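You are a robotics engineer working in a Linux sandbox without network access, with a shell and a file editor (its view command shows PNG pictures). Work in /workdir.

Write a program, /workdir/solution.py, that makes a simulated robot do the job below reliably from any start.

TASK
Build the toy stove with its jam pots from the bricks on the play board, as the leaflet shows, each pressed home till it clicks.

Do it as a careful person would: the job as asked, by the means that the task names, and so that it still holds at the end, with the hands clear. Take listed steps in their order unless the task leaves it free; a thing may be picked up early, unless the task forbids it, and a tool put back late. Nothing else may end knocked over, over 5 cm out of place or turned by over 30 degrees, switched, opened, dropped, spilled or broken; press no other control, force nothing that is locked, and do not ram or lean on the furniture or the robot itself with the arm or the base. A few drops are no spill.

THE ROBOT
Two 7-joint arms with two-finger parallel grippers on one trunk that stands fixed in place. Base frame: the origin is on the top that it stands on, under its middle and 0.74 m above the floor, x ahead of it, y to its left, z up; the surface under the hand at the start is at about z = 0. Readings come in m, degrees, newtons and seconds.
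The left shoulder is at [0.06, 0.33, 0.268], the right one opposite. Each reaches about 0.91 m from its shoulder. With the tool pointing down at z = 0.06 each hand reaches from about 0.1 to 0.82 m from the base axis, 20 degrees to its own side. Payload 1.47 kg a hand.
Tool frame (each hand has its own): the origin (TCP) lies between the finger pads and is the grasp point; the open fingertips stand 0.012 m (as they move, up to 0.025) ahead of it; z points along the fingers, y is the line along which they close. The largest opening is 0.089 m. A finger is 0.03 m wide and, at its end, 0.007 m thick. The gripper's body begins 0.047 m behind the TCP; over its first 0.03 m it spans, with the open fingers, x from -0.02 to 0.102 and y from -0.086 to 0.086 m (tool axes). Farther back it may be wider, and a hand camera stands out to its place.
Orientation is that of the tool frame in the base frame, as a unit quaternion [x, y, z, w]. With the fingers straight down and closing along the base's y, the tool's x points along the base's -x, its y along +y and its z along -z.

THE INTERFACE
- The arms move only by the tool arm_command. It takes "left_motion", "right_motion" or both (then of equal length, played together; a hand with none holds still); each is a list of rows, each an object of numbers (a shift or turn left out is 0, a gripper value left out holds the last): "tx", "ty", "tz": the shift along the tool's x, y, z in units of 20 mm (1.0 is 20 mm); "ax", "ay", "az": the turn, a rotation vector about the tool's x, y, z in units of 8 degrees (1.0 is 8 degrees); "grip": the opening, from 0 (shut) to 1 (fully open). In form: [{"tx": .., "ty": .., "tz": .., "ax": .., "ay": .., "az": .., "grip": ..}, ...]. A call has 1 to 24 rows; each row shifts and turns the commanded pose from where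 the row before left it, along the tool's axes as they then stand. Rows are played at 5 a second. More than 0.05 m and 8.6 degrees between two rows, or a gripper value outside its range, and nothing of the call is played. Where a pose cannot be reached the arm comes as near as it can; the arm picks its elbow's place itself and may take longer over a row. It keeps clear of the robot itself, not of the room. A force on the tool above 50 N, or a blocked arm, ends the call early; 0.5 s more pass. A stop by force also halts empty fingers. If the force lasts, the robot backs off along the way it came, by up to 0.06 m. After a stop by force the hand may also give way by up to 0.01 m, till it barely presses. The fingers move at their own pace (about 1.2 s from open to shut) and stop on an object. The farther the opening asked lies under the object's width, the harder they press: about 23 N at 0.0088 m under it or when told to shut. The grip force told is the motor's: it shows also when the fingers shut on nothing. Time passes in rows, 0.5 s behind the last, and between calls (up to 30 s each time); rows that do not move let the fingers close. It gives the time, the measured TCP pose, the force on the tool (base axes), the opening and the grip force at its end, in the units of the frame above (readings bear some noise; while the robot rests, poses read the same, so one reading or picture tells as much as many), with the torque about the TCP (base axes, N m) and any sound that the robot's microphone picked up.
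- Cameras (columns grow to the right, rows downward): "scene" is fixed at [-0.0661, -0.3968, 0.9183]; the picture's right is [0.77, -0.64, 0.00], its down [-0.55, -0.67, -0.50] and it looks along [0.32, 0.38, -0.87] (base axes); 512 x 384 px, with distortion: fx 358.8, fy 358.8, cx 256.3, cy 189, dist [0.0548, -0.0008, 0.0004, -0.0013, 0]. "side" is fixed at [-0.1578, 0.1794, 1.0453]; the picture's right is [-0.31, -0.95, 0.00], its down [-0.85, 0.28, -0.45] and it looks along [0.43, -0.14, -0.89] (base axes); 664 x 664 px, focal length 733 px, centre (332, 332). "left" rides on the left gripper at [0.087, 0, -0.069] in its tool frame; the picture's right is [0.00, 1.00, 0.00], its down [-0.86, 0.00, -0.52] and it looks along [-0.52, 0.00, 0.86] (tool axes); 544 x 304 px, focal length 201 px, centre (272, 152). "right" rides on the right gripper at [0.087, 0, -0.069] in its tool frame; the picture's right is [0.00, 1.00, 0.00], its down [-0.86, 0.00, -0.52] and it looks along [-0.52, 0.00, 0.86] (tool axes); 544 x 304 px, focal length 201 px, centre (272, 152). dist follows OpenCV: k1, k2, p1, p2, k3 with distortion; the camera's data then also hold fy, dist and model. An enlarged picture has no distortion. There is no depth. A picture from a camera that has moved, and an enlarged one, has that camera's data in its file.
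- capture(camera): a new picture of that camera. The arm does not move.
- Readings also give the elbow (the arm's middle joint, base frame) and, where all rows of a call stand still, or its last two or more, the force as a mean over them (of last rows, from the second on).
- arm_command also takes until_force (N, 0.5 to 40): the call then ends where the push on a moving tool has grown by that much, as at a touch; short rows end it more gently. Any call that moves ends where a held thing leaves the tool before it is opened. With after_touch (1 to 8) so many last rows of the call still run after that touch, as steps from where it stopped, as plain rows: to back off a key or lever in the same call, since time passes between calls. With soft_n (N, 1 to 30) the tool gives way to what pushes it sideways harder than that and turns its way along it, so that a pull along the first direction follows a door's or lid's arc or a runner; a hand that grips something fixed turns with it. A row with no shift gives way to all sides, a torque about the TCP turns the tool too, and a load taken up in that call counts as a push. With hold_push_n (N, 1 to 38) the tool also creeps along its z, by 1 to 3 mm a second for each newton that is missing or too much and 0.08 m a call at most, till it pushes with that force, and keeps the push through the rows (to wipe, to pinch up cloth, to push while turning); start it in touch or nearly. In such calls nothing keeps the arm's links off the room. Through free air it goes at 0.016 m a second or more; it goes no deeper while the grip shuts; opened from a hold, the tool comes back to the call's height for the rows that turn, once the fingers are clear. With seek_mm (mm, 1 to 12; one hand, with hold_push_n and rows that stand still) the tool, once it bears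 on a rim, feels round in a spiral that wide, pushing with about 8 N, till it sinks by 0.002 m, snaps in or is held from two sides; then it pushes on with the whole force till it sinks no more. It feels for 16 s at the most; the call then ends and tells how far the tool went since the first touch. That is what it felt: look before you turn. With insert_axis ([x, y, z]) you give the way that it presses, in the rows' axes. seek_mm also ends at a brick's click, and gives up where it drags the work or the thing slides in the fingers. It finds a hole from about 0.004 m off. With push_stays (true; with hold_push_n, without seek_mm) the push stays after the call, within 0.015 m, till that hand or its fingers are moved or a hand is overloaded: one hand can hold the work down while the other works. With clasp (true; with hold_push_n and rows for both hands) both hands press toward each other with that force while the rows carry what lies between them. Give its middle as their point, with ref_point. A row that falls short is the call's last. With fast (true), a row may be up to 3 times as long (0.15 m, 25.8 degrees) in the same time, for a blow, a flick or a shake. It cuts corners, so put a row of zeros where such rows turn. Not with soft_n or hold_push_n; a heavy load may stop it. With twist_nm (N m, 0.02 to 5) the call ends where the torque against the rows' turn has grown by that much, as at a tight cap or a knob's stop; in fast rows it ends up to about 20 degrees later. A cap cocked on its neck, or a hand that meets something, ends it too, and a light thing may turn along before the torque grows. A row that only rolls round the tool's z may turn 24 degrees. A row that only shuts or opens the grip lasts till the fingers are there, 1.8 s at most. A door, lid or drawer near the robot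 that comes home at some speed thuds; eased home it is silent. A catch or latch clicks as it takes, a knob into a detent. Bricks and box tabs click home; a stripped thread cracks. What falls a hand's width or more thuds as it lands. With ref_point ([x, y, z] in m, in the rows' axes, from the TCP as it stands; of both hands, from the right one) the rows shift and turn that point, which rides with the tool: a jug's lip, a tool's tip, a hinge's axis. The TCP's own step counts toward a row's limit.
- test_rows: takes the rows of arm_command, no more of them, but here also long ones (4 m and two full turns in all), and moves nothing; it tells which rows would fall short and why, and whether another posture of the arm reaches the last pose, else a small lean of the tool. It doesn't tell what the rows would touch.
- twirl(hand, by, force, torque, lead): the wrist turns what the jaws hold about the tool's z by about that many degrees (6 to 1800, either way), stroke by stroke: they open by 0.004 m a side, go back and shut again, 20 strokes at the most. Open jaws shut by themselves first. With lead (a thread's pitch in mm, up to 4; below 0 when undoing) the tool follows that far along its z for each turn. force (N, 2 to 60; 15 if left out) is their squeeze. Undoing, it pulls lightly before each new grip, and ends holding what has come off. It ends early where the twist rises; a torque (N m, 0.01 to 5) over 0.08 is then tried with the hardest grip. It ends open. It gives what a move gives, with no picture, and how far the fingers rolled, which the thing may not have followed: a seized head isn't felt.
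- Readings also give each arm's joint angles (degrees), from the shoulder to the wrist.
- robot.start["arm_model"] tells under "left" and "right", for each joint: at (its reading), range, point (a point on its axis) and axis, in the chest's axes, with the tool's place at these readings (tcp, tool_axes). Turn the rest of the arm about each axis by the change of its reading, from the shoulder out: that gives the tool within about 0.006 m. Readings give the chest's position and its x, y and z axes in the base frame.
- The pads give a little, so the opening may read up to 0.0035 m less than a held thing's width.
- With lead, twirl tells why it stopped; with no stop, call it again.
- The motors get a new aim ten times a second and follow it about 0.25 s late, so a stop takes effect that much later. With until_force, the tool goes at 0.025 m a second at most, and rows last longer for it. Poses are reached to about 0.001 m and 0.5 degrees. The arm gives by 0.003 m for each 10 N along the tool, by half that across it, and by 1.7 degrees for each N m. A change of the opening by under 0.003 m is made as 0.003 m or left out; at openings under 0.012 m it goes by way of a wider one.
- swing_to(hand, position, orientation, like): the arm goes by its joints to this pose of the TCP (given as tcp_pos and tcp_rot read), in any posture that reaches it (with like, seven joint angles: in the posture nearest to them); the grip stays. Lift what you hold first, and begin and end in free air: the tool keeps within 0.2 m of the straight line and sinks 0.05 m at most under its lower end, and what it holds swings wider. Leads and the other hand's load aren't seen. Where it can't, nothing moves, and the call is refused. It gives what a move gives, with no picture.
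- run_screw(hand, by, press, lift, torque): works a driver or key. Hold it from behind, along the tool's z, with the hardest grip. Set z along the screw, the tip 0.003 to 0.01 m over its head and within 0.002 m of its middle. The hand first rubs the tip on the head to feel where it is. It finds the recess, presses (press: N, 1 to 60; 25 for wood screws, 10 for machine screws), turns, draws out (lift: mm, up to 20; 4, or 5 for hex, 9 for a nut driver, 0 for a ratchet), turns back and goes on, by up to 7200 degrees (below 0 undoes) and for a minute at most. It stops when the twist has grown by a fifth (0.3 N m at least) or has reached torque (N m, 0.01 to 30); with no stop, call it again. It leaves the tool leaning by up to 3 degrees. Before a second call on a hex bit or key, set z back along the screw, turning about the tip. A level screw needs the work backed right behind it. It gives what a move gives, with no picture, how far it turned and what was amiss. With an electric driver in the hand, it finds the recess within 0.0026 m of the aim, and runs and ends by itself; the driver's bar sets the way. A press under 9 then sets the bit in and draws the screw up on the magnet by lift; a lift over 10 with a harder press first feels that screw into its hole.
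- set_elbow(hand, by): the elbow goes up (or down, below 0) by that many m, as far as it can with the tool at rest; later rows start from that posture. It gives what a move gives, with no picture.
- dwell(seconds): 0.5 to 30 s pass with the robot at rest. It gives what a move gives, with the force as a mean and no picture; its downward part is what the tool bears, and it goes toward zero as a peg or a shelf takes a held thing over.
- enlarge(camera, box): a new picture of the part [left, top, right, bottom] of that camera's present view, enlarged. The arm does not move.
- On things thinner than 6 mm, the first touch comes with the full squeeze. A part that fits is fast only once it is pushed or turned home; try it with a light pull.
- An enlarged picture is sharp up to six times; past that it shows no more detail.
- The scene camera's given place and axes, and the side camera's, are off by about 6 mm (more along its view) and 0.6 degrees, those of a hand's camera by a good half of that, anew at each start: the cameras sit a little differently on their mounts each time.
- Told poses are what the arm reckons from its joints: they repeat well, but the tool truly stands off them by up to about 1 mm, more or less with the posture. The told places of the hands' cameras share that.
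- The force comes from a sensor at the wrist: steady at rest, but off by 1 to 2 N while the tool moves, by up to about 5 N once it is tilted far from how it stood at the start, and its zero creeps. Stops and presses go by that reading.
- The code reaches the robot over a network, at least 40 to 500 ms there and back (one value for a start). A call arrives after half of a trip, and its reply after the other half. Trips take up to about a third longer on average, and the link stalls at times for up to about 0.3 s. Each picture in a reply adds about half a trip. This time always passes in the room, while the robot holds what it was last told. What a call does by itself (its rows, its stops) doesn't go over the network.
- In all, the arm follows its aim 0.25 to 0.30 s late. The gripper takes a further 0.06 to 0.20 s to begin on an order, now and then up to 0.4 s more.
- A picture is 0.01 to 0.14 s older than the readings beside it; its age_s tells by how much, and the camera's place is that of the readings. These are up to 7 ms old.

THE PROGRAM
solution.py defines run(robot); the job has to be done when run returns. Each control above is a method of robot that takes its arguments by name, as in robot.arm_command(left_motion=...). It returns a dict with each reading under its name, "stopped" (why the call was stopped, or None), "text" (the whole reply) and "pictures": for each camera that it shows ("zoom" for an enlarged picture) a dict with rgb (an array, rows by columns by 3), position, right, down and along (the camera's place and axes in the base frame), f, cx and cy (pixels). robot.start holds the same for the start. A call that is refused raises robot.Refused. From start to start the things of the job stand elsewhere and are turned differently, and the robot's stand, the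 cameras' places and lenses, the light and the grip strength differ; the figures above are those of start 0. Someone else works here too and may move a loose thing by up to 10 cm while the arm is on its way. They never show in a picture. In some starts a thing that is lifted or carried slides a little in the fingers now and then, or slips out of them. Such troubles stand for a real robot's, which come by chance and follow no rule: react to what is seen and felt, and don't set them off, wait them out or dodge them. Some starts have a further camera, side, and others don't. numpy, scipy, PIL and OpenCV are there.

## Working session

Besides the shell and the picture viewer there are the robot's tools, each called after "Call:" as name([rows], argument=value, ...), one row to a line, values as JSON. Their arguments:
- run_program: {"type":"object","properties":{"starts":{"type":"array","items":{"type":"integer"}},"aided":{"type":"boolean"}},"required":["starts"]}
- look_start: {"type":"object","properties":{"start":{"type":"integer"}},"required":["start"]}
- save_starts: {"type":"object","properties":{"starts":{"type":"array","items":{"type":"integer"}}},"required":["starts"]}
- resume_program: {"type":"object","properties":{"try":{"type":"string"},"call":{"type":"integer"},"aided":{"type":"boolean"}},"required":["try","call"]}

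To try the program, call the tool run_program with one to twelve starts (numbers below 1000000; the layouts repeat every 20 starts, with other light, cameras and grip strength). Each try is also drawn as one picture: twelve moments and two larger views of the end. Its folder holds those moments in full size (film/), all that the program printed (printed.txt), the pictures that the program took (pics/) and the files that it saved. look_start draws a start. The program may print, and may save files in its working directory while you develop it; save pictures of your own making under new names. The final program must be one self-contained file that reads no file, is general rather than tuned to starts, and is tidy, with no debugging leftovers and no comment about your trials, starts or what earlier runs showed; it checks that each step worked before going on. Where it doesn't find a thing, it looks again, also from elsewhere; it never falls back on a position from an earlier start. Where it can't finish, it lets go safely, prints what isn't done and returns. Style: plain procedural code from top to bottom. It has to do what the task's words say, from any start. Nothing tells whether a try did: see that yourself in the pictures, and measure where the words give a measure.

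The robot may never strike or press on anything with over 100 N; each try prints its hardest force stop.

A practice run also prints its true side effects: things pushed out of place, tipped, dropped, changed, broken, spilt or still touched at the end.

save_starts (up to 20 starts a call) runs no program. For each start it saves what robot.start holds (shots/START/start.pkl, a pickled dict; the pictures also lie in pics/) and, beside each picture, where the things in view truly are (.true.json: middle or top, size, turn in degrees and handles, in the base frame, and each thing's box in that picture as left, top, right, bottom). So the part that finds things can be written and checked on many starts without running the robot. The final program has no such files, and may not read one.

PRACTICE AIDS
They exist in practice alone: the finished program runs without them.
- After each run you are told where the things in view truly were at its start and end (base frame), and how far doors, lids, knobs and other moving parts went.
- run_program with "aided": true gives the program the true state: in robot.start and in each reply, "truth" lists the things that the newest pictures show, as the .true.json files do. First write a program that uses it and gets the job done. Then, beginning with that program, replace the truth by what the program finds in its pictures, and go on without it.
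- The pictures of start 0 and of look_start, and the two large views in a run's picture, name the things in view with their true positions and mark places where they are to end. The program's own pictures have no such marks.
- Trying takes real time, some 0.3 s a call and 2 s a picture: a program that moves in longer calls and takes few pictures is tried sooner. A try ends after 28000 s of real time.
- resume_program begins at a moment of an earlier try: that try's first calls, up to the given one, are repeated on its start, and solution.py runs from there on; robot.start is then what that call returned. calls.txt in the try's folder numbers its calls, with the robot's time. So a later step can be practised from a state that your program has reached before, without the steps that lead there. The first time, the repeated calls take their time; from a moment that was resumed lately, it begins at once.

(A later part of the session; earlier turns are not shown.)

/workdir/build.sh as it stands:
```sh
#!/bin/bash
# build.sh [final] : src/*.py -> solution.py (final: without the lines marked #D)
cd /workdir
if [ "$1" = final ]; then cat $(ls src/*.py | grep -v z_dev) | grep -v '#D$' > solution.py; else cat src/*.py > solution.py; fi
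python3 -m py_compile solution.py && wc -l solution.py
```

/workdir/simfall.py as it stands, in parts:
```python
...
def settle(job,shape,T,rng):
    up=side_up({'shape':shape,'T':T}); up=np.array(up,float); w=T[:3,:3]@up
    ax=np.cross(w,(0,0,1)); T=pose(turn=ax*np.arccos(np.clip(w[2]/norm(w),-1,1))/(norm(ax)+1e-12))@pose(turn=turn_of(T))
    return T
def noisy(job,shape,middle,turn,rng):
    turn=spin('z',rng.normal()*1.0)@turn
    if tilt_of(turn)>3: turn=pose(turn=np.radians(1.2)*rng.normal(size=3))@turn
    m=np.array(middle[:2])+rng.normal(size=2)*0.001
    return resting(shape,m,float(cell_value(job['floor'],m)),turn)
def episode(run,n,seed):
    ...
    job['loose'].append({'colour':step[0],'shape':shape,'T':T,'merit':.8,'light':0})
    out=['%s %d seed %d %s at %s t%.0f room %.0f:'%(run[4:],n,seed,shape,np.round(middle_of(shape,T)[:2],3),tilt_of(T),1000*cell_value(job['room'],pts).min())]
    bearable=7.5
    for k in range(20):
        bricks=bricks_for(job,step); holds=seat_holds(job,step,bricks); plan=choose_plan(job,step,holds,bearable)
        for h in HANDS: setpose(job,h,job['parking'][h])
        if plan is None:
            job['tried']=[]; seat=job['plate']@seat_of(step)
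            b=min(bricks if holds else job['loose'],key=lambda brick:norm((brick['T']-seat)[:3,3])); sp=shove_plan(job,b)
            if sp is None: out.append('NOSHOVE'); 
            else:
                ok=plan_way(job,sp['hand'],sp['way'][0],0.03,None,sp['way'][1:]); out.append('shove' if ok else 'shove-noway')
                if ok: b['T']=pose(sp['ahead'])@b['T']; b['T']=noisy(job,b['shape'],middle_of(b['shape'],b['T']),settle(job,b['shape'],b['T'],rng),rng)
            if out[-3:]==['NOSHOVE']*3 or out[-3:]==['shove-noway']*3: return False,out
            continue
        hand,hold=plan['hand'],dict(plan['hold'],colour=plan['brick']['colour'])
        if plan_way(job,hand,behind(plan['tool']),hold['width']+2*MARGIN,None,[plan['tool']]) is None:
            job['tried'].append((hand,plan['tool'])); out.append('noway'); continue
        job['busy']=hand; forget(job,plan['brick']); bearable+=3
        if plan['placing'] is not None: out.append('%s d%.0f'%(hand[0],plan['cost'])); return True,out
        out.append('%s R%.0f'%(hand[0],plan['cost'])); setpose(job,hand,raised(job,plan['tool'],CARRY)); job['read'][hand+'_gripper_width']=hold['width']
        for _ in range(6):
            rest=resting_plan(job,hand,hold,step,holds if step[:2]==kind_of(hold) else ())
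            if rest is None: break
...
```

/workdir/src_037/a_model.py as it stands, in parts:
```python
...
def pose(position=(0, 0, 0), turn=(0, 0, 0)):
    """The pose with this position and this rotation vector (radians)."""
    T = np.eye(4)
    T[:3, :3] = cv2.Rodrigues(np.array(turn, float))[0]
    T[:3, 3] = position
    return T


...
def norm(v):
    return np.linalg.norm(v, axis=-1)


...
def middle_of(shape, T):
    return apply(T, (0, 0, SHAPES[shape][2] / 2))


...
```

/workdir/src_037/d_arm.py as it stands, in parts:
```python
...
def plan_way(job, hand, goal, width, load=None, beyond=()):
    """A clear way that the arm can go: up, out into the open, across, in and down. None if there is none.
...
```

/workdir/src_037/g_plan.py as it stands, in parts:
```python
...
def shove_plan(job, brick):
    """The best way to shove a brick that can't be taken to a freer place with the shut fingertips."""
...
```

```bash
cd /workdir && cat src/d_arm.py
```

```text
# ---------------------------------------------------------------- moving the arms

UPPER_ARM, FOREARM, WRIST_OFFSET, WRIST = 0.298, 0.351, 0.076, 0.247
LONGEST = UPPER_ARM + FOREARM - 0.01
ELBOW_BULK = 0.135
INNER = 0.245
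SPARE = 0.015
APPROACH = 0.06
LOOKOUT = 0.25
PARKED = 0.34
ROW_KEYS = ("tx", "ty", "tz", "ax", "ay", "az")


def tool_pose(job, hand):
    return pose(job["read"][hand + "_tcp_pos"], Rotation.from_quat(job["read"][hand + "_tcp_rot"]).as_rotvec())


def width_of(job, hand):
    return job["read"][hand + "_gripper_width"]


def downward(position, yaw, lean=(0, 0, 0)):
    """The tool pointing down, its camera looking along the heading yaw, then leant by a rotation vector."""
    return pose(position, lean) @ spin("z", yaw) @ spin("y", 180)


def behind(tool, distance=APPROACH):
    return tool @ pose((0, 0, -distance))


def eye_of(job, hand, tool):
    return (tool @ job["mount"][hand])[:3, 3]


def yaw_and_lean(tool):
    axis = np.cross((0, 0, -1), tool[:3, 2])
    lean = axis * np.arccos(np.clip(-tool[2, 2], -1, 1)) / (norm(axis) + 1e-12)
    return heading(-(pose(turn=-lean) @ tool)[:3, 0]), lean


def shoulder_of(job, hand):
    return np.array([*job["shoulder"][hand], job["shoulder height"]])


def wrist_offset(job, hand, tool):
    return (tool[:3, 3] - WRIST * tool[:3, 2])[:2] - job["shoulder"][hand]


def wrist_roll(job, hand, tool):
    """About where the last joint stands for this pose: from 0 at one of its stops to 360 at the other."""
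    return (yaw_and_lean(tool)[0] - heading(wrist_offset(job, hand, tool))) % 360


def wrist_and_elbow(job, hand, tool):
    """Where the wrist's middle and, at its highest, the elbow stand from the shoulder."""
    axis = tool[:3, 2]
    wrist = tool[:3, 3] - WRIST * axis - shoulder_of(job, hand)
    inward = (0, 0, UPPER_ARM) - wrist
    inward -= (inward @ axis) * axis
    wrist += WRIST_OFFSET * inward / (norm(inward) + 1e-9)
    span = norm(wrist)
    bend = np.arccos(np.clip((UPPER_ARM ** 2 + span ** 2 - FOREARM ** 2) / (2 * UPPER_ARM * span), -1, 1))
    rise = np.arcsin(wrist[2] / span) + bend
    return wrist, UPPER_ARM * np.array([*(np.cos(rise) * wrist[:2] / norm(wrist[:2])), np.sin(rise)])


def elbow_room(job, hand, tool, lag=20):
    """How far the elbow stays from the table's end, where a wall may stand, if it lags by so many degrees."""
    elbow = wrist_and_elbow(job, hand, tool)[1]
    angle = max(abs(wrap(heading(elbow) - 90 * HANDS[hand])) - lag, 0)
    return job["side room"][hand] - ELBOW_BULK - norm(elbow[:2]) * np.cos(np.radians(angle))


def strain(job, hand, tool, spare=0):
    """How awkward a pose is for the arm; infinite where it is out of reach or something is in the arm's way."""
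    shoulder, offset = job["shoulder"][hand], wrist_offset(job, hand, tool)
    radius, roll = norm(offset), abs(wrist_roll(job, hand, tool) - 180)
    from_post = norm(shoulder + offset * np.clip(-shoulder @ offset / (radius ** 2 + 1e-9), 0, 1))
    if radius < 0.195 + spare or roll > 158 or from_post < 0.105:
        return np.inf
    lifted = drawn_back(tool, 0.16)
    spans = [norm(wrist_and_elbow(job, hand, T)[0]) for T in (tool, lifted)]
    if min(spans) < 0.14 + spare or max(spans) > LONGEST - spare or elbow_room(job, hand, lifted) < spare:
        return np.inf
    cramped = 40 * max(0.25 - radius, 0) + 30 * max(0.16 - from_post, 0)
    return cramped + 3 * max(radius - 0.42, 0) + max(roll - 115, 0) / 25


def row_between(a, b):
    step = inverse(a) @ b
    return dict(zip(ROW_KEYS, [*map(float, step[:3, 3] / 0.02), *map(float, np.degrees(turn_of(step)) / 8)]))


def subdivide(poses, step, degrees=8.3):
    """The same way in steps no longer than these."""
    out = [poses[0]]
    for a, b in zip(poses, poses[1:]):
        shift, turn = b[:3, 3] - a[:3, 3], turn_of(inverse(a) @ b)
        count = int(max(norm(shift) / step, np.degrees(norm(turn)) / degrees)) + 1
        out += [pose(shift * k / count) @ a @ pose(turn=turn * k / count) for k in range(1, count + 1)]
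    return out


def listen(job, reply):
    """Keep count of the bricks that are home: each clicks as it goes home, and pops if it comes loose again."""
    for line in reply["text"].splitlines():
        if line.startswith("heard:"):
            job["clicks"] += line.count("click") - line.count("pop")
            if "left_tcp_pos" not in reply or "pictures" in reply and "zoom" in reply["pictures"]: log(job, "heard elsewhere", line)  #D
    return reply


def command(job, hand, rows, **options):
    job["read"] = listen(job, job["robot"].arm_command(**{hand + "_motion": rows}, **options))
    trace(job, hand, len(rows), options)  #D
    return job["read"]["stopped"] is None


def move(job, hand, poses, step=0.048, width=None, **options):
    """Take the tool through these poses and let it settle; false if something stopped it."""
    poses = subdivide([tool_pose(job, hand)] + poses, step)
    rows = [row_between(a, b) for a, b in zip(poses, poses[1:])] + [{}]
    if width is not None:
        rows[0]["grip"] = min(width / OPENING, 1.0)
    return all(command(job, hand, rows[k:k + 24], **options) for k in range(0, len(rows), 24))


def set_width(job, hand, width):
    command(job, hand, [{"grip": min(width / OPENING, 1.0)}])


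def arrived(job, hand, goal):
    off = inverse(goal) @ tool_pose(job, hand)
    return norm(off[:3, 3]) < 0.008 and norm(turn_of(off)) < np.radians(4)


def reachable(job, hand, poses):
    poses = [tool_pose(job, hand)] + poses
    rows = [row_between(a, b) for a, b in zip(poses, poses[1:])]
    try:
        text = listen(job, job["robot"].test_rows(**{hand + "_motion": rows}))["text"]
    except job["robot"].Refused:
        return False
    if "fall short" in text: log(job, "  test_rows:", re.sub(r"(, \d+)+", "..", text)[:200])  #D
    return "fall short" not in text


def pushed_out(job, hand, position):
    """The position moved away from the shoulder till there is room for the hand and the elbow."""
    offset = position[:2] - job["shoulder"][hand]
    for radius in max(INNER, norm(offset)) + np.arange(20) * 0.01:
        position = np.array([*(job["shoulder"][hand] + offset * radius / norm(offset)), position[2]])
        if radius > 0.4 or elbow_room(job, hand, downward(position, 0)) > 0.025:
            return position


def crossing(job, hand, start, goal):
    """Poses from start to goal that keep off the shoulder and never roll the wrist past its stops."""
    joint = 180 + job["roll sense"][hand] * job["read"][hand + "_joint angles"][6]
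    rolls = joint + wrap(wrist_roll(job, hand, start) - joint), wrist_roll(job, hand, goal)
    leans = yaw_and_lean(start)[1], yaw_and_lean(goal)[1]
    count = int(max(norm(goal[:3, 3] - start[:3, 3]) / 0.07, abs(rolls[1] - rolls[0]) / 32,
                    norm(leans[1] - leans[0]) / 0.3)) + 1
    poses = []
    for share in np.arange(1, count) / count:
        position = pushed_out(job, hand, start[:3, 3] + share * (goal[:3, 3] - start[:3, 3]))
        lean = leans[0] + share * (leans[1] - leans[0])
        bearing = heading(wrist_offset(job, hand, downward(position, 0, lean)))
        poses.append(downward(position, bearing + rolls[0] + share * (rolls[1] - rolls[0]), lean))
    return poses + [goal]


def other_hand(hand):
    return "left" if hand == "right" else "right"


def gap_to_other_arm(job, hand, tool):
    other = other_hand(hand)
    wrist, palm = apply(tool_pose(job, other), [(0, 0, -WRIST), (0, 0, -0.07)])
    shoulder, elbow = shoulder_of(job, other), np.array(job["read"][other + "_elbow"])
    points, gaps = points_on(tool, gripper_boxes(OPENING, OPENING), 5), []
    for a, b, radius in ((shoulder, elbow, 0.07), (elbow, wrist, 0.065), (wrist, palm, 0.1)):
        share = np.clip((points - a) @ (b - a) / norm(b - a) ** 2, 0, 1)
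        gaps.append(norm(points - a - share[:, None] * (b - a)).min() - radius)
    return min(gaps)


def clear_of_other_arm(job, hand, poses):
    gaps = [gap_to_other_arm(job, hand, tool) for tool in subdivide(poses, 0.03, 20)]
    if min(gaps) < 0.04: log(job, "  other arm gap %.0f" % (1000 * min(gaps)))  #D
    return min(gaps) > min(0.015, gaps[0] - 0.005)


def lift_elbow(job, hand):
    """Left to itself, the elbow swings out and down as the arm moves about."""
    highest = wrist_and_elbow(job, hand, tool_pose(job, hand))[1] + shoulder_of(job, hand)
    log(job, "    elbow", np.round(job["read"][hand + "_elbow"], 3), "off %.3f" % norm(highest - job["read"][hand + "_elbow"]), "room %.3f" % (job["side room"][hand] + 0.33 - 0.115 - HANDS[hand] * job["read"][hand + "_elbow"][1]))  #D
    if norm(highest - job["read"][hand + "_elbow"]) > 0.04:
        job["read"] = listen(job, job["robot"].set_elbow(hand=hand, by=0.2))
        log(job, "    lifted", np.round(job["read"][hand + "_elbow"], 3), "off %.3f" % norm(highest - job["read"][hand + "_elbow"]), np.round(job["read"][hand + "_joint angles"]))  #D


def follow(job, hand, way, width):
    """Go along a way through the open air: pose by pose where the elbow could swing into something."""
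    begin = 0
    for end in range(1, len(way) + 1):
        if end == len(way) or elbow_room(job, hand, way[end], 90) < 0.05:
            if not move(job, hand, way[begin:end], width=width):
                return False
            lift_elbow(job, hand)
            begin = end
    return arrived(job, hand, way[-1])


def sweep(job, hand, goal, width=None):
    """Go to a pose in the open air above the board."""
    start = tool_pose(job, hand)
    way = crossing(job, hand, start, goal)
    return clear_of_other_arm(job, hand, [start] + way) and reachable(job, hand, way) and follow(job, hand, way, width)


def drawn_back(tool, height):
    """The pose drawn back along the tool, or more steeply if it leans far, till it is that high."""
    way = -tool[:3, 2] if tool[2, 2] < -0.9 else np.array([0, 0, 1]) - 0.5 * tool[:3, 2]
    return pose(way / way[2] * max(height - tool[2, 3], 0)) @ tool


def raised(job, tool, height):
    """The pose drawn back till it is that high, or lifted straight up where a tall thing stands behind it."""
    options, boxes = (drawn_back(tool, height), above(tool, max(height - tool[2, 3], 0))), gripper_boxes(0, 0.04)
    return max(options, key=lambda option: min(gap_to_tall_things(job, option, boxes), 0.025))


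def in_the_open(job, hand, tool):
    """The nearest pose at which the hand can turn freely."""
    radius = norm(CELLS - job["shoulder"][hand])
    cells = CELLS[(job["room"] > 0.125) & (radius > INNER) & (radius < 0.66) & (job["slant of seen"] < 1.3)]
    shift = cells[norm(cells - tool[:2, 3]).argmin()] - tool[:2, 3] if len(cells) else np.zeros(2)
    return pose((*shift, 0)) @ tool if norm(shift) > CELL else tool


def way_is_clear(job, hand, poses, boxes, load):
    """Whether the arm, the gripper and its load (a hold, or None) touch nothing on this way."""
    if min(elbow_room(job, hand, tool) for tool in poses) < min(elbow_room(job, hand, poses[0]), 0) - 0.015:
        return False
    if not clear_of_other_arm(job, hand, poses):
        return False
    poses = subdivide(poses, 0.015, 10)
    allowed = min(0.012, *(gap_to_tall_things(job, poses[k], boxes) - CELL for k in (0, -1)))
    if any(gap_to_tall_things(job, tool, boxes) < allowed for tool in poses):
        return False
    bricks = np.vstack([apply(T, surface_points(shape)) for shape, T in all_parts(job)])[::5]
    if load:
        points = apply(load["H"], surface_points(load["shape"]))
        reach = np.abs(points[:, 1]).max()
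        boxes = np.vstack([boxes, [[(points[:, 0].min(), 0, points[:, 2].min()),
                                    (points[:, 0].max(), reach, points[:, 2].max())]]])
    allowed = min(0.012, *(gap_to_points(poses[k], boxes, bricks) - 0.001 for k in (0, -1)))
    return all(gap_to_points(tool, boxes, bricks) >= allowed for tool in poses)


def plan_way(job, hand, goal, width, load=None, beyond=()):
    """A clear way that the arm can go: up, out into the open, across, in and down. None if there is none.
    The poses beyond the goal must be within reach, too."""
    start, boxes, tests = tool_pose(job, hand), gripper_boxes(*sorted((width, width_of(job, hand)))), 0
    for height in np.linspace(max(0.09, model_top(job) + 0.045), 0.22, 4):
        up, over = raised(job, start, height), raised(job, goal, height)
        out, back = in_the_open(job, hand, up), in_the_open(job, hand, over)
        for first, last in (([up], [over]), ([up, out], [back, over])):
            way = first + crossing(job, hand, first[-1], last[0]) + last[1:] + [goal]
            way = [b for a, b in zip([start] + way, way) if not np.allclose(a, b, atol=1e-5)] or [goal]
            if tests < 3 and way_is_clear(job, hand, [start] + way, boxes, load):
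                tests += 1
                if reachable(job, hand, way + list(beyond)):
                    return way
    return None


def travel(job, hand, goal, width=None, load=None, beyond=()):
    way = plan_way(job, hand, goal, width or width_of(job, hand), load, beyond)
    if way is None: log(job, "  no way to", fmt(goal))  #D
    return way is not None and follow(job, hand, way, width)


def parking_pose(job, hand, y):
    position = pushed_out(job, hand, np.array([0.3, y, LOOKOUT]))
    return downward(position, heading(position[:2] - job["shoulder"][hand]) + 180)


def park(job, hand):
    goal = job["parking"].get(hand)
    if goal is not None and norm(goal[:3, 3] - tool_pose(job, hand)[:3, 3]) > 0.04:
        travel(job, hand, goal)


def take_turn(job, hand):
    """Get the other hand out of this one's way."""
    park(job, other_hand(hand))
    job["busy"] = hand
```

```bash
cd /workdir && python3 - <<'EOF'
s=open('simfall.py').read()
a=s.index("            b=min(bricks if holds")
b=s.index("            if out[-3:]==")
s=s[:a]+"""            b=min(bricks if holds else job['loose'],key=lambda brick:norm((brick['T']-seat)[:3,3]))
            for _ in range(4):
                sp=shove_plan(job,b)
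                if sp is None: out.append('NOSHOVE'); break
                ok=plan_way(job,sp['hand'],sp['way'][0],0.03,None,sp['way'][1:]); out.append('shove' if ok else 'shove-noway')
                if ok: b['T']=pose(sp['ahead'])@b['T']; b['T']=noisy(job,b['shape'],middle_of(b['shape'],b['T']),settle(job,b['shape'],b['T'],rng),rng); break
                job['tried'].append((sp['hand'],sp['way'][1]))
"""+s[b:].replace("out[-3:]==['shove-noway']*3","out[-6:]==['shove-noway']*6")
open('simfall.py','w').write(s)
EOF
timeout 500 python3 simfall.py 036_start88 13 197
```

```text
True ['start88 13 seed 197 round brick at [0.058 0.069] t90 room 22:', 'shove', 'shove', 'shove-noway', 'shove', 'shove-noway', 'shove-noway', 'shove', 'shove', 'shove', 'shove', 'shove', 'shove-noway', 'shove', 'l R38', 'l R7', 'l d2']
```

```bash
cd /workdir && ./build.sh final && cp solution.py /tmp/final.py && python3 unused.py; awk 'length>120' solution.py; grep -n "log(\|pickle\|\bre\.\|fmt\|#D\|trace(\|DEV_\|open(\|truth" solution.py; grep -n "^import\|^from" solution.py; grep -n "#" solution.py | grep -v "# ------" | cut -c1-170
```

```text
2309 solution.py
unused ['run']
dups set()
keys never read ['round plate', 'round brick', 'right', 'base plate', 'small round brick']
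261:    red, green, blue = np.log(cv2.GaussianBlur(rgb, (0, 0), 1.2) + 4).transpose(2, 0, 1)
765:def in_the_open(job, hand, tool):
799:        out, back = in_the_open(job, hand, up), in_the_open(job, hand, over)
1031:        truth = apply(pose((x[6], x[7], 0)) @ plate @ spin("z", x[8]), corners)
1032:        misses = [apply(told @ pose(x[:3], x[3:6]) @ seen, corners) - truth for told, seen in sightings]
2211:        job["parking"][hand] = in_the_open(job, hand, parking_pose(job, hand, job["centre"][1] + side * PARKED))
2:from functools import lru_cache
3:from itertools import product
5:import cv2
6:import numpy as np
7:from scipy import ndimage
8:from scipy.optimize import least_squares
9:from scipy.spatial.transform import Rotation
18:# shape: studs along its x, studs along its y, height of the body, round or not
30:# The leaflet's steps: colour, shape, first column from the left, first row from the front,
31:# height above the base plate's top, and the turn of the brick's long side against the plate's.
107:# A solid is (pose of its middle, half sizes, round or not). A brick's origin is the middle of its foot.
1480:# A hold is a shape, its pose H in the tool's axes and its width between the fingers.
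2136:        "read": start,                            # the latest readings
2137:        "shoulder": {},                           # by hand: the place of its shoulder on the table
2139:        "roll sense": {},                         # by hand: the sense in which its last joint counts
2140:        "parking": {},                            # by hand: where it waits
2141:        "mount": {},                              # by hand: its camera's pose in the tool's axes, as told
2142:        "correction": {},                         # by hand: how its camera really sits against that
2144:        "tones": {},                              # by hand: how its camera shows the board and the table
2145:        "plate": spin("z", -90),                  # the base plate's pose, with its long side across at first
2146:        "centre": np.array([0.28, 0.0]),          # the middle of the work
2147:        "board": np.zeros(grid, bool),            # cells seen to belong to the play board
2148:        "cleared": np.zeros(grid, bool),          # cells seen bare in the present search
2149:        "slant of seen": np.full(grid, np.inf),   # for each cell, the least slant of a view that took it in
2150:        "slant of bare": np.full(grid, np.inf),   # and of one that showed it bare
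2151:        "model": [("base plate", np.eye(4))],     # the shapes built in, with their poses on the plate
2152:        "loose": [],                              # the bricks found lying about
2153:        "held": {},                               # by hand: its hold
2154:        "busy": None,                             # the hand that worked last
2156:        "given up": 0,                            # how many bricks the last search didn't find
2157:        "last seen": None,                        # where a lost brick was
2158:        "tried": [],                              # hands and poses that failed in this step
2159:        "used": [],                               # places where a brick was set down in this step
```

```bash
cd /workdir && cat src/b_fit.py src/e_look.py
```

```text
# ---------------------------------------------------------------- fitting models to pictures


def camera_pose(picture):
    T = np.eye(4)
    T[:3, :3] = Rotation.from_matrix(np.array([picture[k] for k in ("right", "down", "along")]).T).as_matrix()
    T[:3, 3] = picture["position"]
    return T


def gradients(image):
    smooth = cv2.GaussianBlur(image, (0, 0), 0.9)
    return cv2.Scharr(smooth, cv2.CV_32F, 1, 0) / 32, cv2.Scharr(smooth, cv2.CV_32F, 0, 1) / 32


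def make_view(picture, correction=np.eye(4)):
    """A picture with its camera's corrected pose, its field of edge directions, its gradients in linear light
    (which place an edge truly) and its tone: warmth, greenness and light."""
    told = camera_pose(picture)
    rgb = np.asarray(picture["rgb"], np.float32)
    gx, gy = gradients(np.sqrt(rgb + 6))
    xx, yy, xy = (gx * gx).sum(2), (gy * gy).sum(2), (gx * gy).sum(2)
    grain = float(np.sqrt(np.percentile(xx + yy, 35))) + 0.004
    scale = (xx + yy) * 0.5 + 0.5 * cv2.GaussianBlur(xx + yy, (0, 0), 2.0) + (2.5 * grain) ** 2
    red, green, blue = np.log(cv2.GaussianBlur(rgb, (0, 0), 1.2) + 4).transpose(2, 0, 1)
    return {"T": told @ correction, "told": told, "f": picture["f"], "size": np.array(rgb.shape[1::-1]),
            "centre": np.array([picture["cx"], picture["cy"]]) - 0.5,
            "rgb": rgb,  #D
            "field": np.dstack([(xx - yy) / scale, 2 * xy / scale]), "gradients": gradients(((rgb + 6) / 100) ** 2.2),
            "clearness": (xx + yy) / (xx + yy + (3 * grain) ** 2), "strength": (xx + yy) ** 0.25,
            "tone": np.dstack([red - blue, green - (red + blue) / 2, green])}


def project(view, points):
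    q = apply(inverse(view["T"]), points)
    return view["f"] * q[..., :2] / np.maximum(q[..., 2:], 1e-3) + view["centre"]


def in_picture(view, pixels, border=0):
    return ((pixels > border) & (pixels < view["size"] - 1 - border)).all(-1)


def on_level(view, pixels, z):
    """Where the rays through these pixels come down to height z."""
    flat = (np.asarray(pixels, float) - view["centre"]) / view["f"]
    rays = np.concatenate([flat, np.ones(flat.shape[:-1] + (1,))], -1) @ view["T"][:3, :3].T
    return view["T"][:3, 3] + rays * (z - view["T"][2, 3]) / np.minimum(rays[..., 2:], -1e-3)


def pixel_size(view, point):
    return max(apply(inverse(view["T"]), point)[2], 0.04) / view["f"]


def sample(image, pixels):
    pixels = np.asarray(pixels, np.float32)
    return cv2.remap(image, pixels[..., 0], pixels[..., 1], cv2.INTER_LINEAR, borderMode=cv2.BORDER_CONSTANT)


def project_edges(view, rows, T):
    """Pixels of the edge samples and the edges' normals in the picture."""
    pixels = project(view, apply(T, rows[:, :3]))
    along = project(view, apply(T, rows[:, :3] + 1e-4 * rows[:, 3:6])) - pixels
    along /= norm(along)[:, None] + 1e-12
    return pixels, np.stack([-along[:, 1], along[:, 0]], 1)


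def slide_search(view, rows, T, reach):
    """The best match of the edges when shifted by up to reach (m) across the view: its score and pose."""
    if len(rows) < 8:
        return 0.0, T
    pixels, normals = project_edges(view, rows, T)
    middle = apply(T, rows[:, :3].mean(0))
    size = pixel_size(view, middle)
    keep = in_picture(view, pixels, -reach / size)
    if keep.sum() < 8:
        return 0.0, T
    cells, (nx, ny) = np.round(pixels[keep]).astype(int), normals[keep].T
    low, span = cells.min(0), int(reach / size) + 1
    width, height = cells.max(0) - low + 1
    template = np.zeros((height, width, 2), np.float32)
    np.add.at(template, (cells[:, 1] - low[1], cells[:, 0] - low[0]), np.stack([nx * nx - ny * ny, 2 * nx * ny], 1))
    shift = np.array([[1, 0, span - low[0]], [0, 1, span - low[1]]], float)
    window = cv2.warpAffine(view["field"], shift, (width + 2 * span, height + 2 * span), flags=cv2.INTER_NEAREST)
    scores = cv2.GaussianBlur(cv2.matchTemplate(window, template, cv2.TM_CCORR), (0, 0), max(0.7, 0.0003 / size))
    _, best, _, place = cv2.minMaxLoc(scores)
    moved = on_level(view, project(view, middle) + np.array(place) - span, middle[2])
    return best / keep.sum(), pose(moved - middle) @ T


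def edge_offsets(view, pixels, normals, reach):
    """How far along its normal the picture's edge lies from each sample, and how clear that edge is (0 to 1)."""
    steps = np.arange(-np.ceil(2 * reach) - 1, np.ceil(2 * reach) + 2) / 2
    spots = pixels[:, None] + steps[None, :, None] * normals[:, None]
    gx, gy = (sample(gradient, spots) for gradient in view["gradients"])
    nx, ny = normals[:, None, :1], normals[:, None, 1:]
    across, along = norm(gx * nx + gy * ny), norm(gy * nx - gx * ny)
    before, here, after = across[:, :-2], across[:, 1:-1], across[:, 2:]
    peaks = (here >= before) & (here > after) & (here > 1.5 * along[:, 1:-1])
    merit = peaks * sample(view["strength"], spots[:, 1:-1]) * np.exp(-(steps[1:-1] / reach) ** 2)
    pick = np.arange(len(pixels)), merit.argmax(1)
    bend = np.minimum(before[pick] - 2 * here[pick] + after[pick], -1e-12)
    offsets = steps[1:-1][pick[1]] + np.clip(0.25 * (before[pick] - after[pick]) / bend, -0.5, 0.5)
    clear = sample(view["clearness"], spots[:, 1:-1])[pick]
    return offsets, clear * peaks[pick] * in_picture(view, pixels, 3)


def refine(views, parts, T, blockers=(), prior=None, reach=0.0012):
    """Fit a model's pose to the edges in the views. prior is (pose, spread of shift and turn in the model's axes).
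    Gives the pose and the share of the model's edges that the pictures bear out."""
    anchor, spread = prior or (T, (0.02, 0.02, 0.02, 0.5, 0.5, 0.5))
    stiff = 1 / np.array(spread) ** 2
    for stage in (1.0, 0.6, 0.35):
        models = []
        for view in views:
            size = pixel_size(view, T[:3, 3])
            step = float(np.clip(3 * size, 0.0008, 0.002))
            models.append((view, visible_edges(parts, T, view["T"][:3, 3], blockers, step), size))
        for _ in range(4):
            off = inverse(T) @ anchor
            A, b = np.diag(stiff), stiff * np.concatenate([off[:3, 3], turn_of(off)])
            good, count = 0.0, 1e-9
            for view, rows, size in models:
                if len(rows) == 0:
                    continue
                window = max(stage * reach / size, 1.5)
                pixels, normals = project_edges(view, rows, T)
                offsets, clear = edge_offsets(view, pixels, normals, window)
                M = inverse(view["T"]) @ T
                q = apply(M, rows[:, :3])
                pull = np.column_stack([normals, -(normals * q[:, :2]).sum(1) / q[:, 2]]) * view["f"] / q[:, 2:]
                pull = pull @ M[:3, :3]
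                J = np.hstack([pull, np.cross(rows[:, :3], pull)])
                weight = clear / (1 + (2.5 * offsets / window) ** 2) * (size / 0.0006) ** 2
                A += J.T @ (weight[:, None] * J)
                b += J.T @ (weight * offsets)
                good += (clear * (np.abs(offsets) < max(1.0, 0.0004 / size))).sum()
                count += in_picture(view, pixels, 3).sum()
            change = np.linalg.solve(A, b)
            T = T @ pose(change[:3], change[3:])
    return T, good / count


# ---------------------------------------------------------------- looking

UNSURE_HEIGHTS = np.arange(-5, 6) * 0.003


def look(job, hand, point=None, span=None):
    """A view from a hand's camera: all of it, or enlarged to a height of span (m) round a point."""
    if point is None:
        picture = listen(job, job["robot"].capture(camera=hand))["pictures"][hand]
    else:
        lens = dict(job["lens"][hand], T=tool_pose(job, hand) @ job["mount"][hand] @ job["correction"][hand])
        half = lens["size"] / 2 * np.clip(span / pixel_size(lens, point) / lens["size"][1], 1 / 6, 1)
        middle = np.clip(project(lens, point), half, lens["size"] - half)
        box = [float(v) for v in (*(middle - half), *(middle + half))]
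        picture = listen(job, job["robot"].enlarge(camera=hand, box=box))["pictures"]["zoom"]
    view = make_view(picture, job["correction"][hand])
    view["fingers"] = finger_solids(tool_pose(job, hand), width_of(job, hand))
    view["hand"] = hand
    keep(job, view)  #D
    return view


def pixel_grid(view):
    return np.dstack(np.meshgrid(*map(np.arange, view["size"])))


def silhouette(view, solids):
    mask = np.zeros(view["size"][::-1], np.uint8)
    angles = np.arange(24) * np.pi / 12
    for T, half, is_round in solids:
        ring = np.column_stack([np.cos(angles), np.sin(angles)]) if is_round else [(1, 1), (1, -1), (-1, 1), (-1, -1)]
        points = apply(T, np.array([(x, y, z) for x, y in ring for z in (-1, 1)]) * half)
        if (apply(inverse(view["T"]), points)[:, 2] > 0.005).all():
            cv2.fillConvexPoly(mask, cv2.convexHull(np.int32(np.round(project(view, points)))), 1)
    return mask


def learn_tones(job, view):
    """The board's tone, from round the base plate, and the table's, for this camera."""
    places = on_level(view, pixel_grid(view), BOARD)
    outside = (np.abs(apply(inverse(job["plate"]), places)[..., :2]) - half_size("base plate")[:2]).max(-1)
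    board = np.median(view["tone"][(outside > 0.015) & (outside < 0.07) & (places[..., 0] > job["plate"][0, 3])], 0)
    warm = (view["tone"][..., 0] > board[0] + 0.5) & (view["tone"][..., 2] > board[2] - 0.7) & (outside < 0.35)
    job["tones"][view["hand"]] = board, np.median(view["tone"][warm], 0) if warm.any() else board + (0.7, 0.03, 0)


def smooth_areas(view):
    """The pixels of all even areas that are wider than the gaps between a brick's studs."""
    light = view["tone"][..., 2]
    even = np.abs(light - cv2.GaussianBlur(light, (0, 0), 3)) < 0.03
    radius = 0.008 / pixel_size(view, on_level(view, view["size"] / 2, BOARD))
    cores = cv2.distanceTransform(np.uint8(even), cv2.DIST_L2, 3) > radius
    return cv2.distanceTransform(np.uint8(~cores), cv2.DIST_L2, 3) < radius + 2


def bare_ground(job, view):
    """The pixels that show the board, and those that show the board or, beyond it, the table.
    In shade the board has the tone of a grey brick, but it is smooth."""
    board, table = job["tones"][view["hand"]]
    warmth, greenness, light = (view["tone"] - board).transpose(2, 0, 1)
    warmth = warmth / (table[0] - board[0])
    plain = (np.abs(greenness - np.clip(warmth, 0, 1) * (table[1] - board[1])) < 0.075) & (light > -1.15)
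    warmest = 0.2 + np.clip(-light, 0, 0.6) * np.where(smooth_areas(view), 0.28, -0.1)
    on_board = plain & (warmth > -0.2) & (warmth < warmest)
    on_table = plain & (warmth > 0.72) & (warmth < 1.4)
    on_table &= cell_value(cv2.erode(job["floor"], disc(0.02 / CELL)), on_level(view, pixel_grid(view), BOARD)) == 0
    seam = cv2.dilate(np.uint8(on_board), disc(3)) & cv2.dilate(np.uint8(on_table), disc(3))
    return on_board, cv2.medianBlur(np.uint8(on_board | on_table | (plain & (seam > 0))), 3) > 0


def best_first(matches):
    return sorted(matches, key=lambda match: -match[0])


def search(view, parts, guesses, reach, blockers=()):
    """The poses that the guesses slide to, with their weight of evidence, the best first."""
    found = []
    for T in guesses:
        rows = visible_edges(parts, T, view["T"][:3, 3], blockers, 0.0012)
        score, T = slide_search(view, rows, T, reach)
        found.append(((score - 0.2) * np.sqrt(len(rows)), T))
    return best_first(found)


def outline_error(job, view, T, blockers):
    """The share of the base plate's area by which its green disagrees with this pose, glare aside."""
    inside = silhouette(view, [body_solid("base plate", T)])
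    covered = silhouette(view, [body_solid(shape, T @ seat) for shape, seat in job["model"][1:]] + list(blockers))
    near = silhouette(view, [(T, half_size("base plate") + (0.03, 0.03, 0), False)])
    margin = disc(0.004 / pixel_size(view, T[:3, 3]))
    counted = (near > 0) & (cv2.dilate(covered, margin) == 0)
    within, beyond = counted & (cv2.erode(inside, margin) > 0), counted & (cv2.dilate(inside, margin) == 0)
    if not within.any() or not beyond.any():
        return 1.0
    warmth, greenness, light = (view["tone"] - np.percentile(view["tone"][beyond], 35, axis=0)).transpose(2, 0, 1)
    pale = (greenness < 0.03) & (light < np.percentile(light[beyond], 80) + 0.05)
    return (pale[within].sum() + ((greenness > 0.2) & (warmth < 0.7))[beyond].sum()) / within.sum()


def nearer_and_farther(view, T, heights):
    """The pose moved along the line of sight by each of these heights."""
    way = view["T"][:3, 3] - T[:3, 3]
    return [pose(way / way[2] * height) @ T for height in heights]


def fit_plate(job, view, guess, reach, turns=(0,), heights=(0,), blockers=()):
    """The pose of the base plate, with all that is built on it, near a guess; None if it isn't there.
    The studs give the grid, and the outline helps to tell which of its places is the right one."""
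    model, blockers = job["model"], view["fingers"] + list(blockers)
    T = search(view, model, [guess @ spin("z", turn) for turn in turns], reach, blockers)[0][1]
    T = search(view, model, nearer_and_farther(view, T, heights), 0.006, blockers)[0][1]
    places, fits = [T], []
    if outline_error(job, view, T, blockers) > 0.03:
        quarter = -90 * np.sign(wrap(heading(T[:3, 0]) - heading(guess[:3, 0])))
        others = [T @ pose((i * PITCH, j * PITCH, 0)) @ spin("z", turn) for turn in sorted({0, quarter}, key=abs)
                  for i in (0, -1, 1, -2, 2) for j in (0, -1, 1, -2, 2)][1:]
        places += sorted(others, key=lambda place: outline_error(job, view, place, blockers))[:2]
    for T in places:
        if len(turns) > 1 or norm(T[:3, 3] - guess[:3, 3]) > 0.003:
            T = search(view, model, [T @ spin("z", turn) for turn in (-3, -1.5, 0, 1.5, 3)], 0.005, blockers)[0][1]
        T, quality = refine([view], model, T, blockers, (T, (0.01, 0.01, 0.004, 0.02, 0.02, 0.1)))
        error, unmoved = outline_error(job, view, T, blockers), norm(T[:3, 3] - guess[:3, 3]) < 0.004
        fits.append((quality - error + 0.05 * unmoved, error < 0.15 or (unmoved and len(turns) == 1), T))
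        log(job, "  plate", fmt(T), "q %.2f outline %.3f" % (quality, error))  #D
    merit, in_outline, T = max(fits, key=lambda fit: fit[0])
    return T if merit > 0.48 and in_outline else None


def spot_plate(job, hand):
    """Look for the base plate anywhere in this hand's view."""
    wide = look(job, hand)
    greenness = wide["tone"][..., 1]
    mask = np.uint8(greenness > np.median(greenness) + 0.11) & (1 - silhouette(wide, wide["fingers"]))
    labels, count = ndimage.label(cv2.dilate(cv2.morphologyEx(mask, cv2.MORPH_OPEN, disc(1)), disc(3)))
    patches = []
    for label in range(1, count + 1):
        pixels = np.argwhere((labels == label) & (mask > 0))[:, ::-1]
        middle, sides, _ = cv2.minAreaRect(np.float32(on_level(wide, pixels, BOARD + FLAT)[:, :2]))
        patches.append((abs(max(sides) - 8 * PITCH) + abs(min(sides) - 6 * PITCH), middle))
    for misfit, middle in sorted(patches)[:3]:
        if misfit < 0.09 and norm(middle) < 0.7:
            guess = pose((*middle, BOARD)) @ spin("z", heading(job["plate"][:3, 0]))
            view = look(job, hand, guess[:3, 3] + (0, 0, 0.02), 0.2)
            T = fit_plate(job, view, guess, 0.035, range(-45, 46, 3), UNSURE_HEIGHTS, held_solids(job, hand))
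            if T is not None:
                job["plate"] = level_pose(T, BOARD)
                if hand not in job["tones"]:
                    learn_tones(job, wide)
                    map_view(job, wide)
                    update_room(job)
                return True
    return False


def held_solids(job, hand):
    hold = job["held"].get(hand)
    return solids_of(hold["shape"], tool_pose(job, hand) @ hold["H"]) if hold else []


def find_plate(job, hand):
    """Bring the base plate's pose up to date. It is loose: if it has been moved, look for it from higher up."""
    view = look(job, hand, job["plate"][:3, 3] + (0, 0, 0.02), 0.16)
    T = fit_plate(job, view, job["plate"], 0.012, blockers=held_solids(job, hand))
    if T is not None:
        job["plate"] = level_pose(T, BOARD)
        return True
    for shift, roll in ((0, 180), (0.04, 100), (0.04, 260), (0.12, 180)):
        place = pushed_out(job, hand, np.array([*job["plate"][:2, 3] + (shift, 0), LOOKOUT]))
        tool = downward(place, heading(place[:2] - job["shoulder"][hand]) + roll)
        if travel(job, hand, tool, load=job["held"].get(hand)) and spot_plate(job, hand):
            return True
    return False


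def level_pose(T, z):
    return pose((*T[:2, 3], z)) @ spin("z", heading(T[:3, 0]))


def calibration_poses(job, hand, roll, height):
    """Poses over the base plate with the wrist at this roll, each farther from the other arm's shoulder."""
    middle = job["plate"][:2, 3]
    away = middle - job["shoulder"][other_hand(hand)]
    for room in (0.26, 0.3, 0.34):
        place = middle + away * max(room / norm(away) - 1, 0)
        yaw = heading(place - job["shoulder"][hand]) + roll
        yield downward(pushed_out(job, hand, apply(downward((*place, height), yaw), (-0.02, 0, 0))), yaw)


def calibrate(job, hand):
    """Find how the hand's camera really sits, from views of the base plate at several turns of the wrist."""
    sightings, plate = [], job["plate"]
    rolls = (290, 220, 140, 70) if wrist_roll(job, hand, tool_pose(job, hand)) > 180 else (70, 140, 220, 290)
    for roll, height in zip(rolls, (0.17, 0.12, 0.12, 0.17)):
        if any(sweep(job, hand, tool) for tool in calibration_poses(job, hand, roll, height)):
            view = look(job, hand, plate[:3, 3], 0.16)
            T = fit_plate(job, view, plate, 0.015, heights=UNSURE_HEIGHTS)
            if T is not None:
                sightings.append((view["told"], inverse(view["T"]) @ T))
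    corners = half_size("base plate") * [(1, 1, 2), (1, -1, 2), (-1, 1, 2), (-1, -1, 2)]

    def errors(x):
        truth = apply(pose((x[6], x[7], 0)) @ plate @ spin("z", x[8]), corners)
        misses = [apply(told @ pose(x[:3], x[3:6]) @ seen, corners) - truth for told, seen in sightings]
        return np.concatenate([np.ravel(misses), 0.05 * x[:3], 0.03 * x[3:6]])

    if len(sightings) < 3:
        return False
    x = least_squares(errors, np.zeros(9), x_scale=[0.001] * 3 + [0.01] * 3 + [0.001, 0.001, 1]).x
    log(job, "calibration", hand, fmt(pose(x[:3], x[3:6])), "worst %.2f" % (1000 * np.abs(errors(x)[:-6]).max()))  #D
    if np.abs(errors(x)[:-6]).max() > 0.002:
        return False
    job["correction"][hand] = pose(x[:3], x[3:6])
    job["plate"] = pose((x[6], x[7], 0)) @ plate @ spin("z", x[8])
    return True


def map_view(job, view):
    """Enter what a whole view shows of the table into the map. Gives the pixels that show bare ground, the cells in
    sight and those of them that are bare."""
    eye, (on_board, bare) = view["T"][:3, 3], bare_ground(job, view)
    labels, _ = ndimage.label(bare)
    bare &= np.bincount(labels.ravel())[labels] > 600
    points = np.dstack([CELLS, np.full(CELLS.shape[:2], BOARD / 2)])
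    pixels, slant = project(view, points), norm(CELLS - eye[:2]) / eye[2]
    seen = in_picture(view, pixels, 1) & (slant < 2.2)
    seen &= sample(cv2.dilate(silhouette(view, view["fingers"]), disc(5)), pixels) == 0
    seen[seen] = ~hidden(points[seen], eye, robot_solids(job, 0.006))
    job["slant of seen"] = np.where(seen, np.minimum(job["slant of seen"], slant), job["slant of seen"])
    free = seen & (sample(np.float32(bare), pixels) > 0.5)
    job["slant of bare"] = np.where(free, np.minimum(job["slant of bare"], slant), job["slant of bare"])
    job["board"] |= seen & (slant < 1.2) & (sample(np.float32(on_board & bare), pixels) > 0.5)
    return bare, seen, free
```

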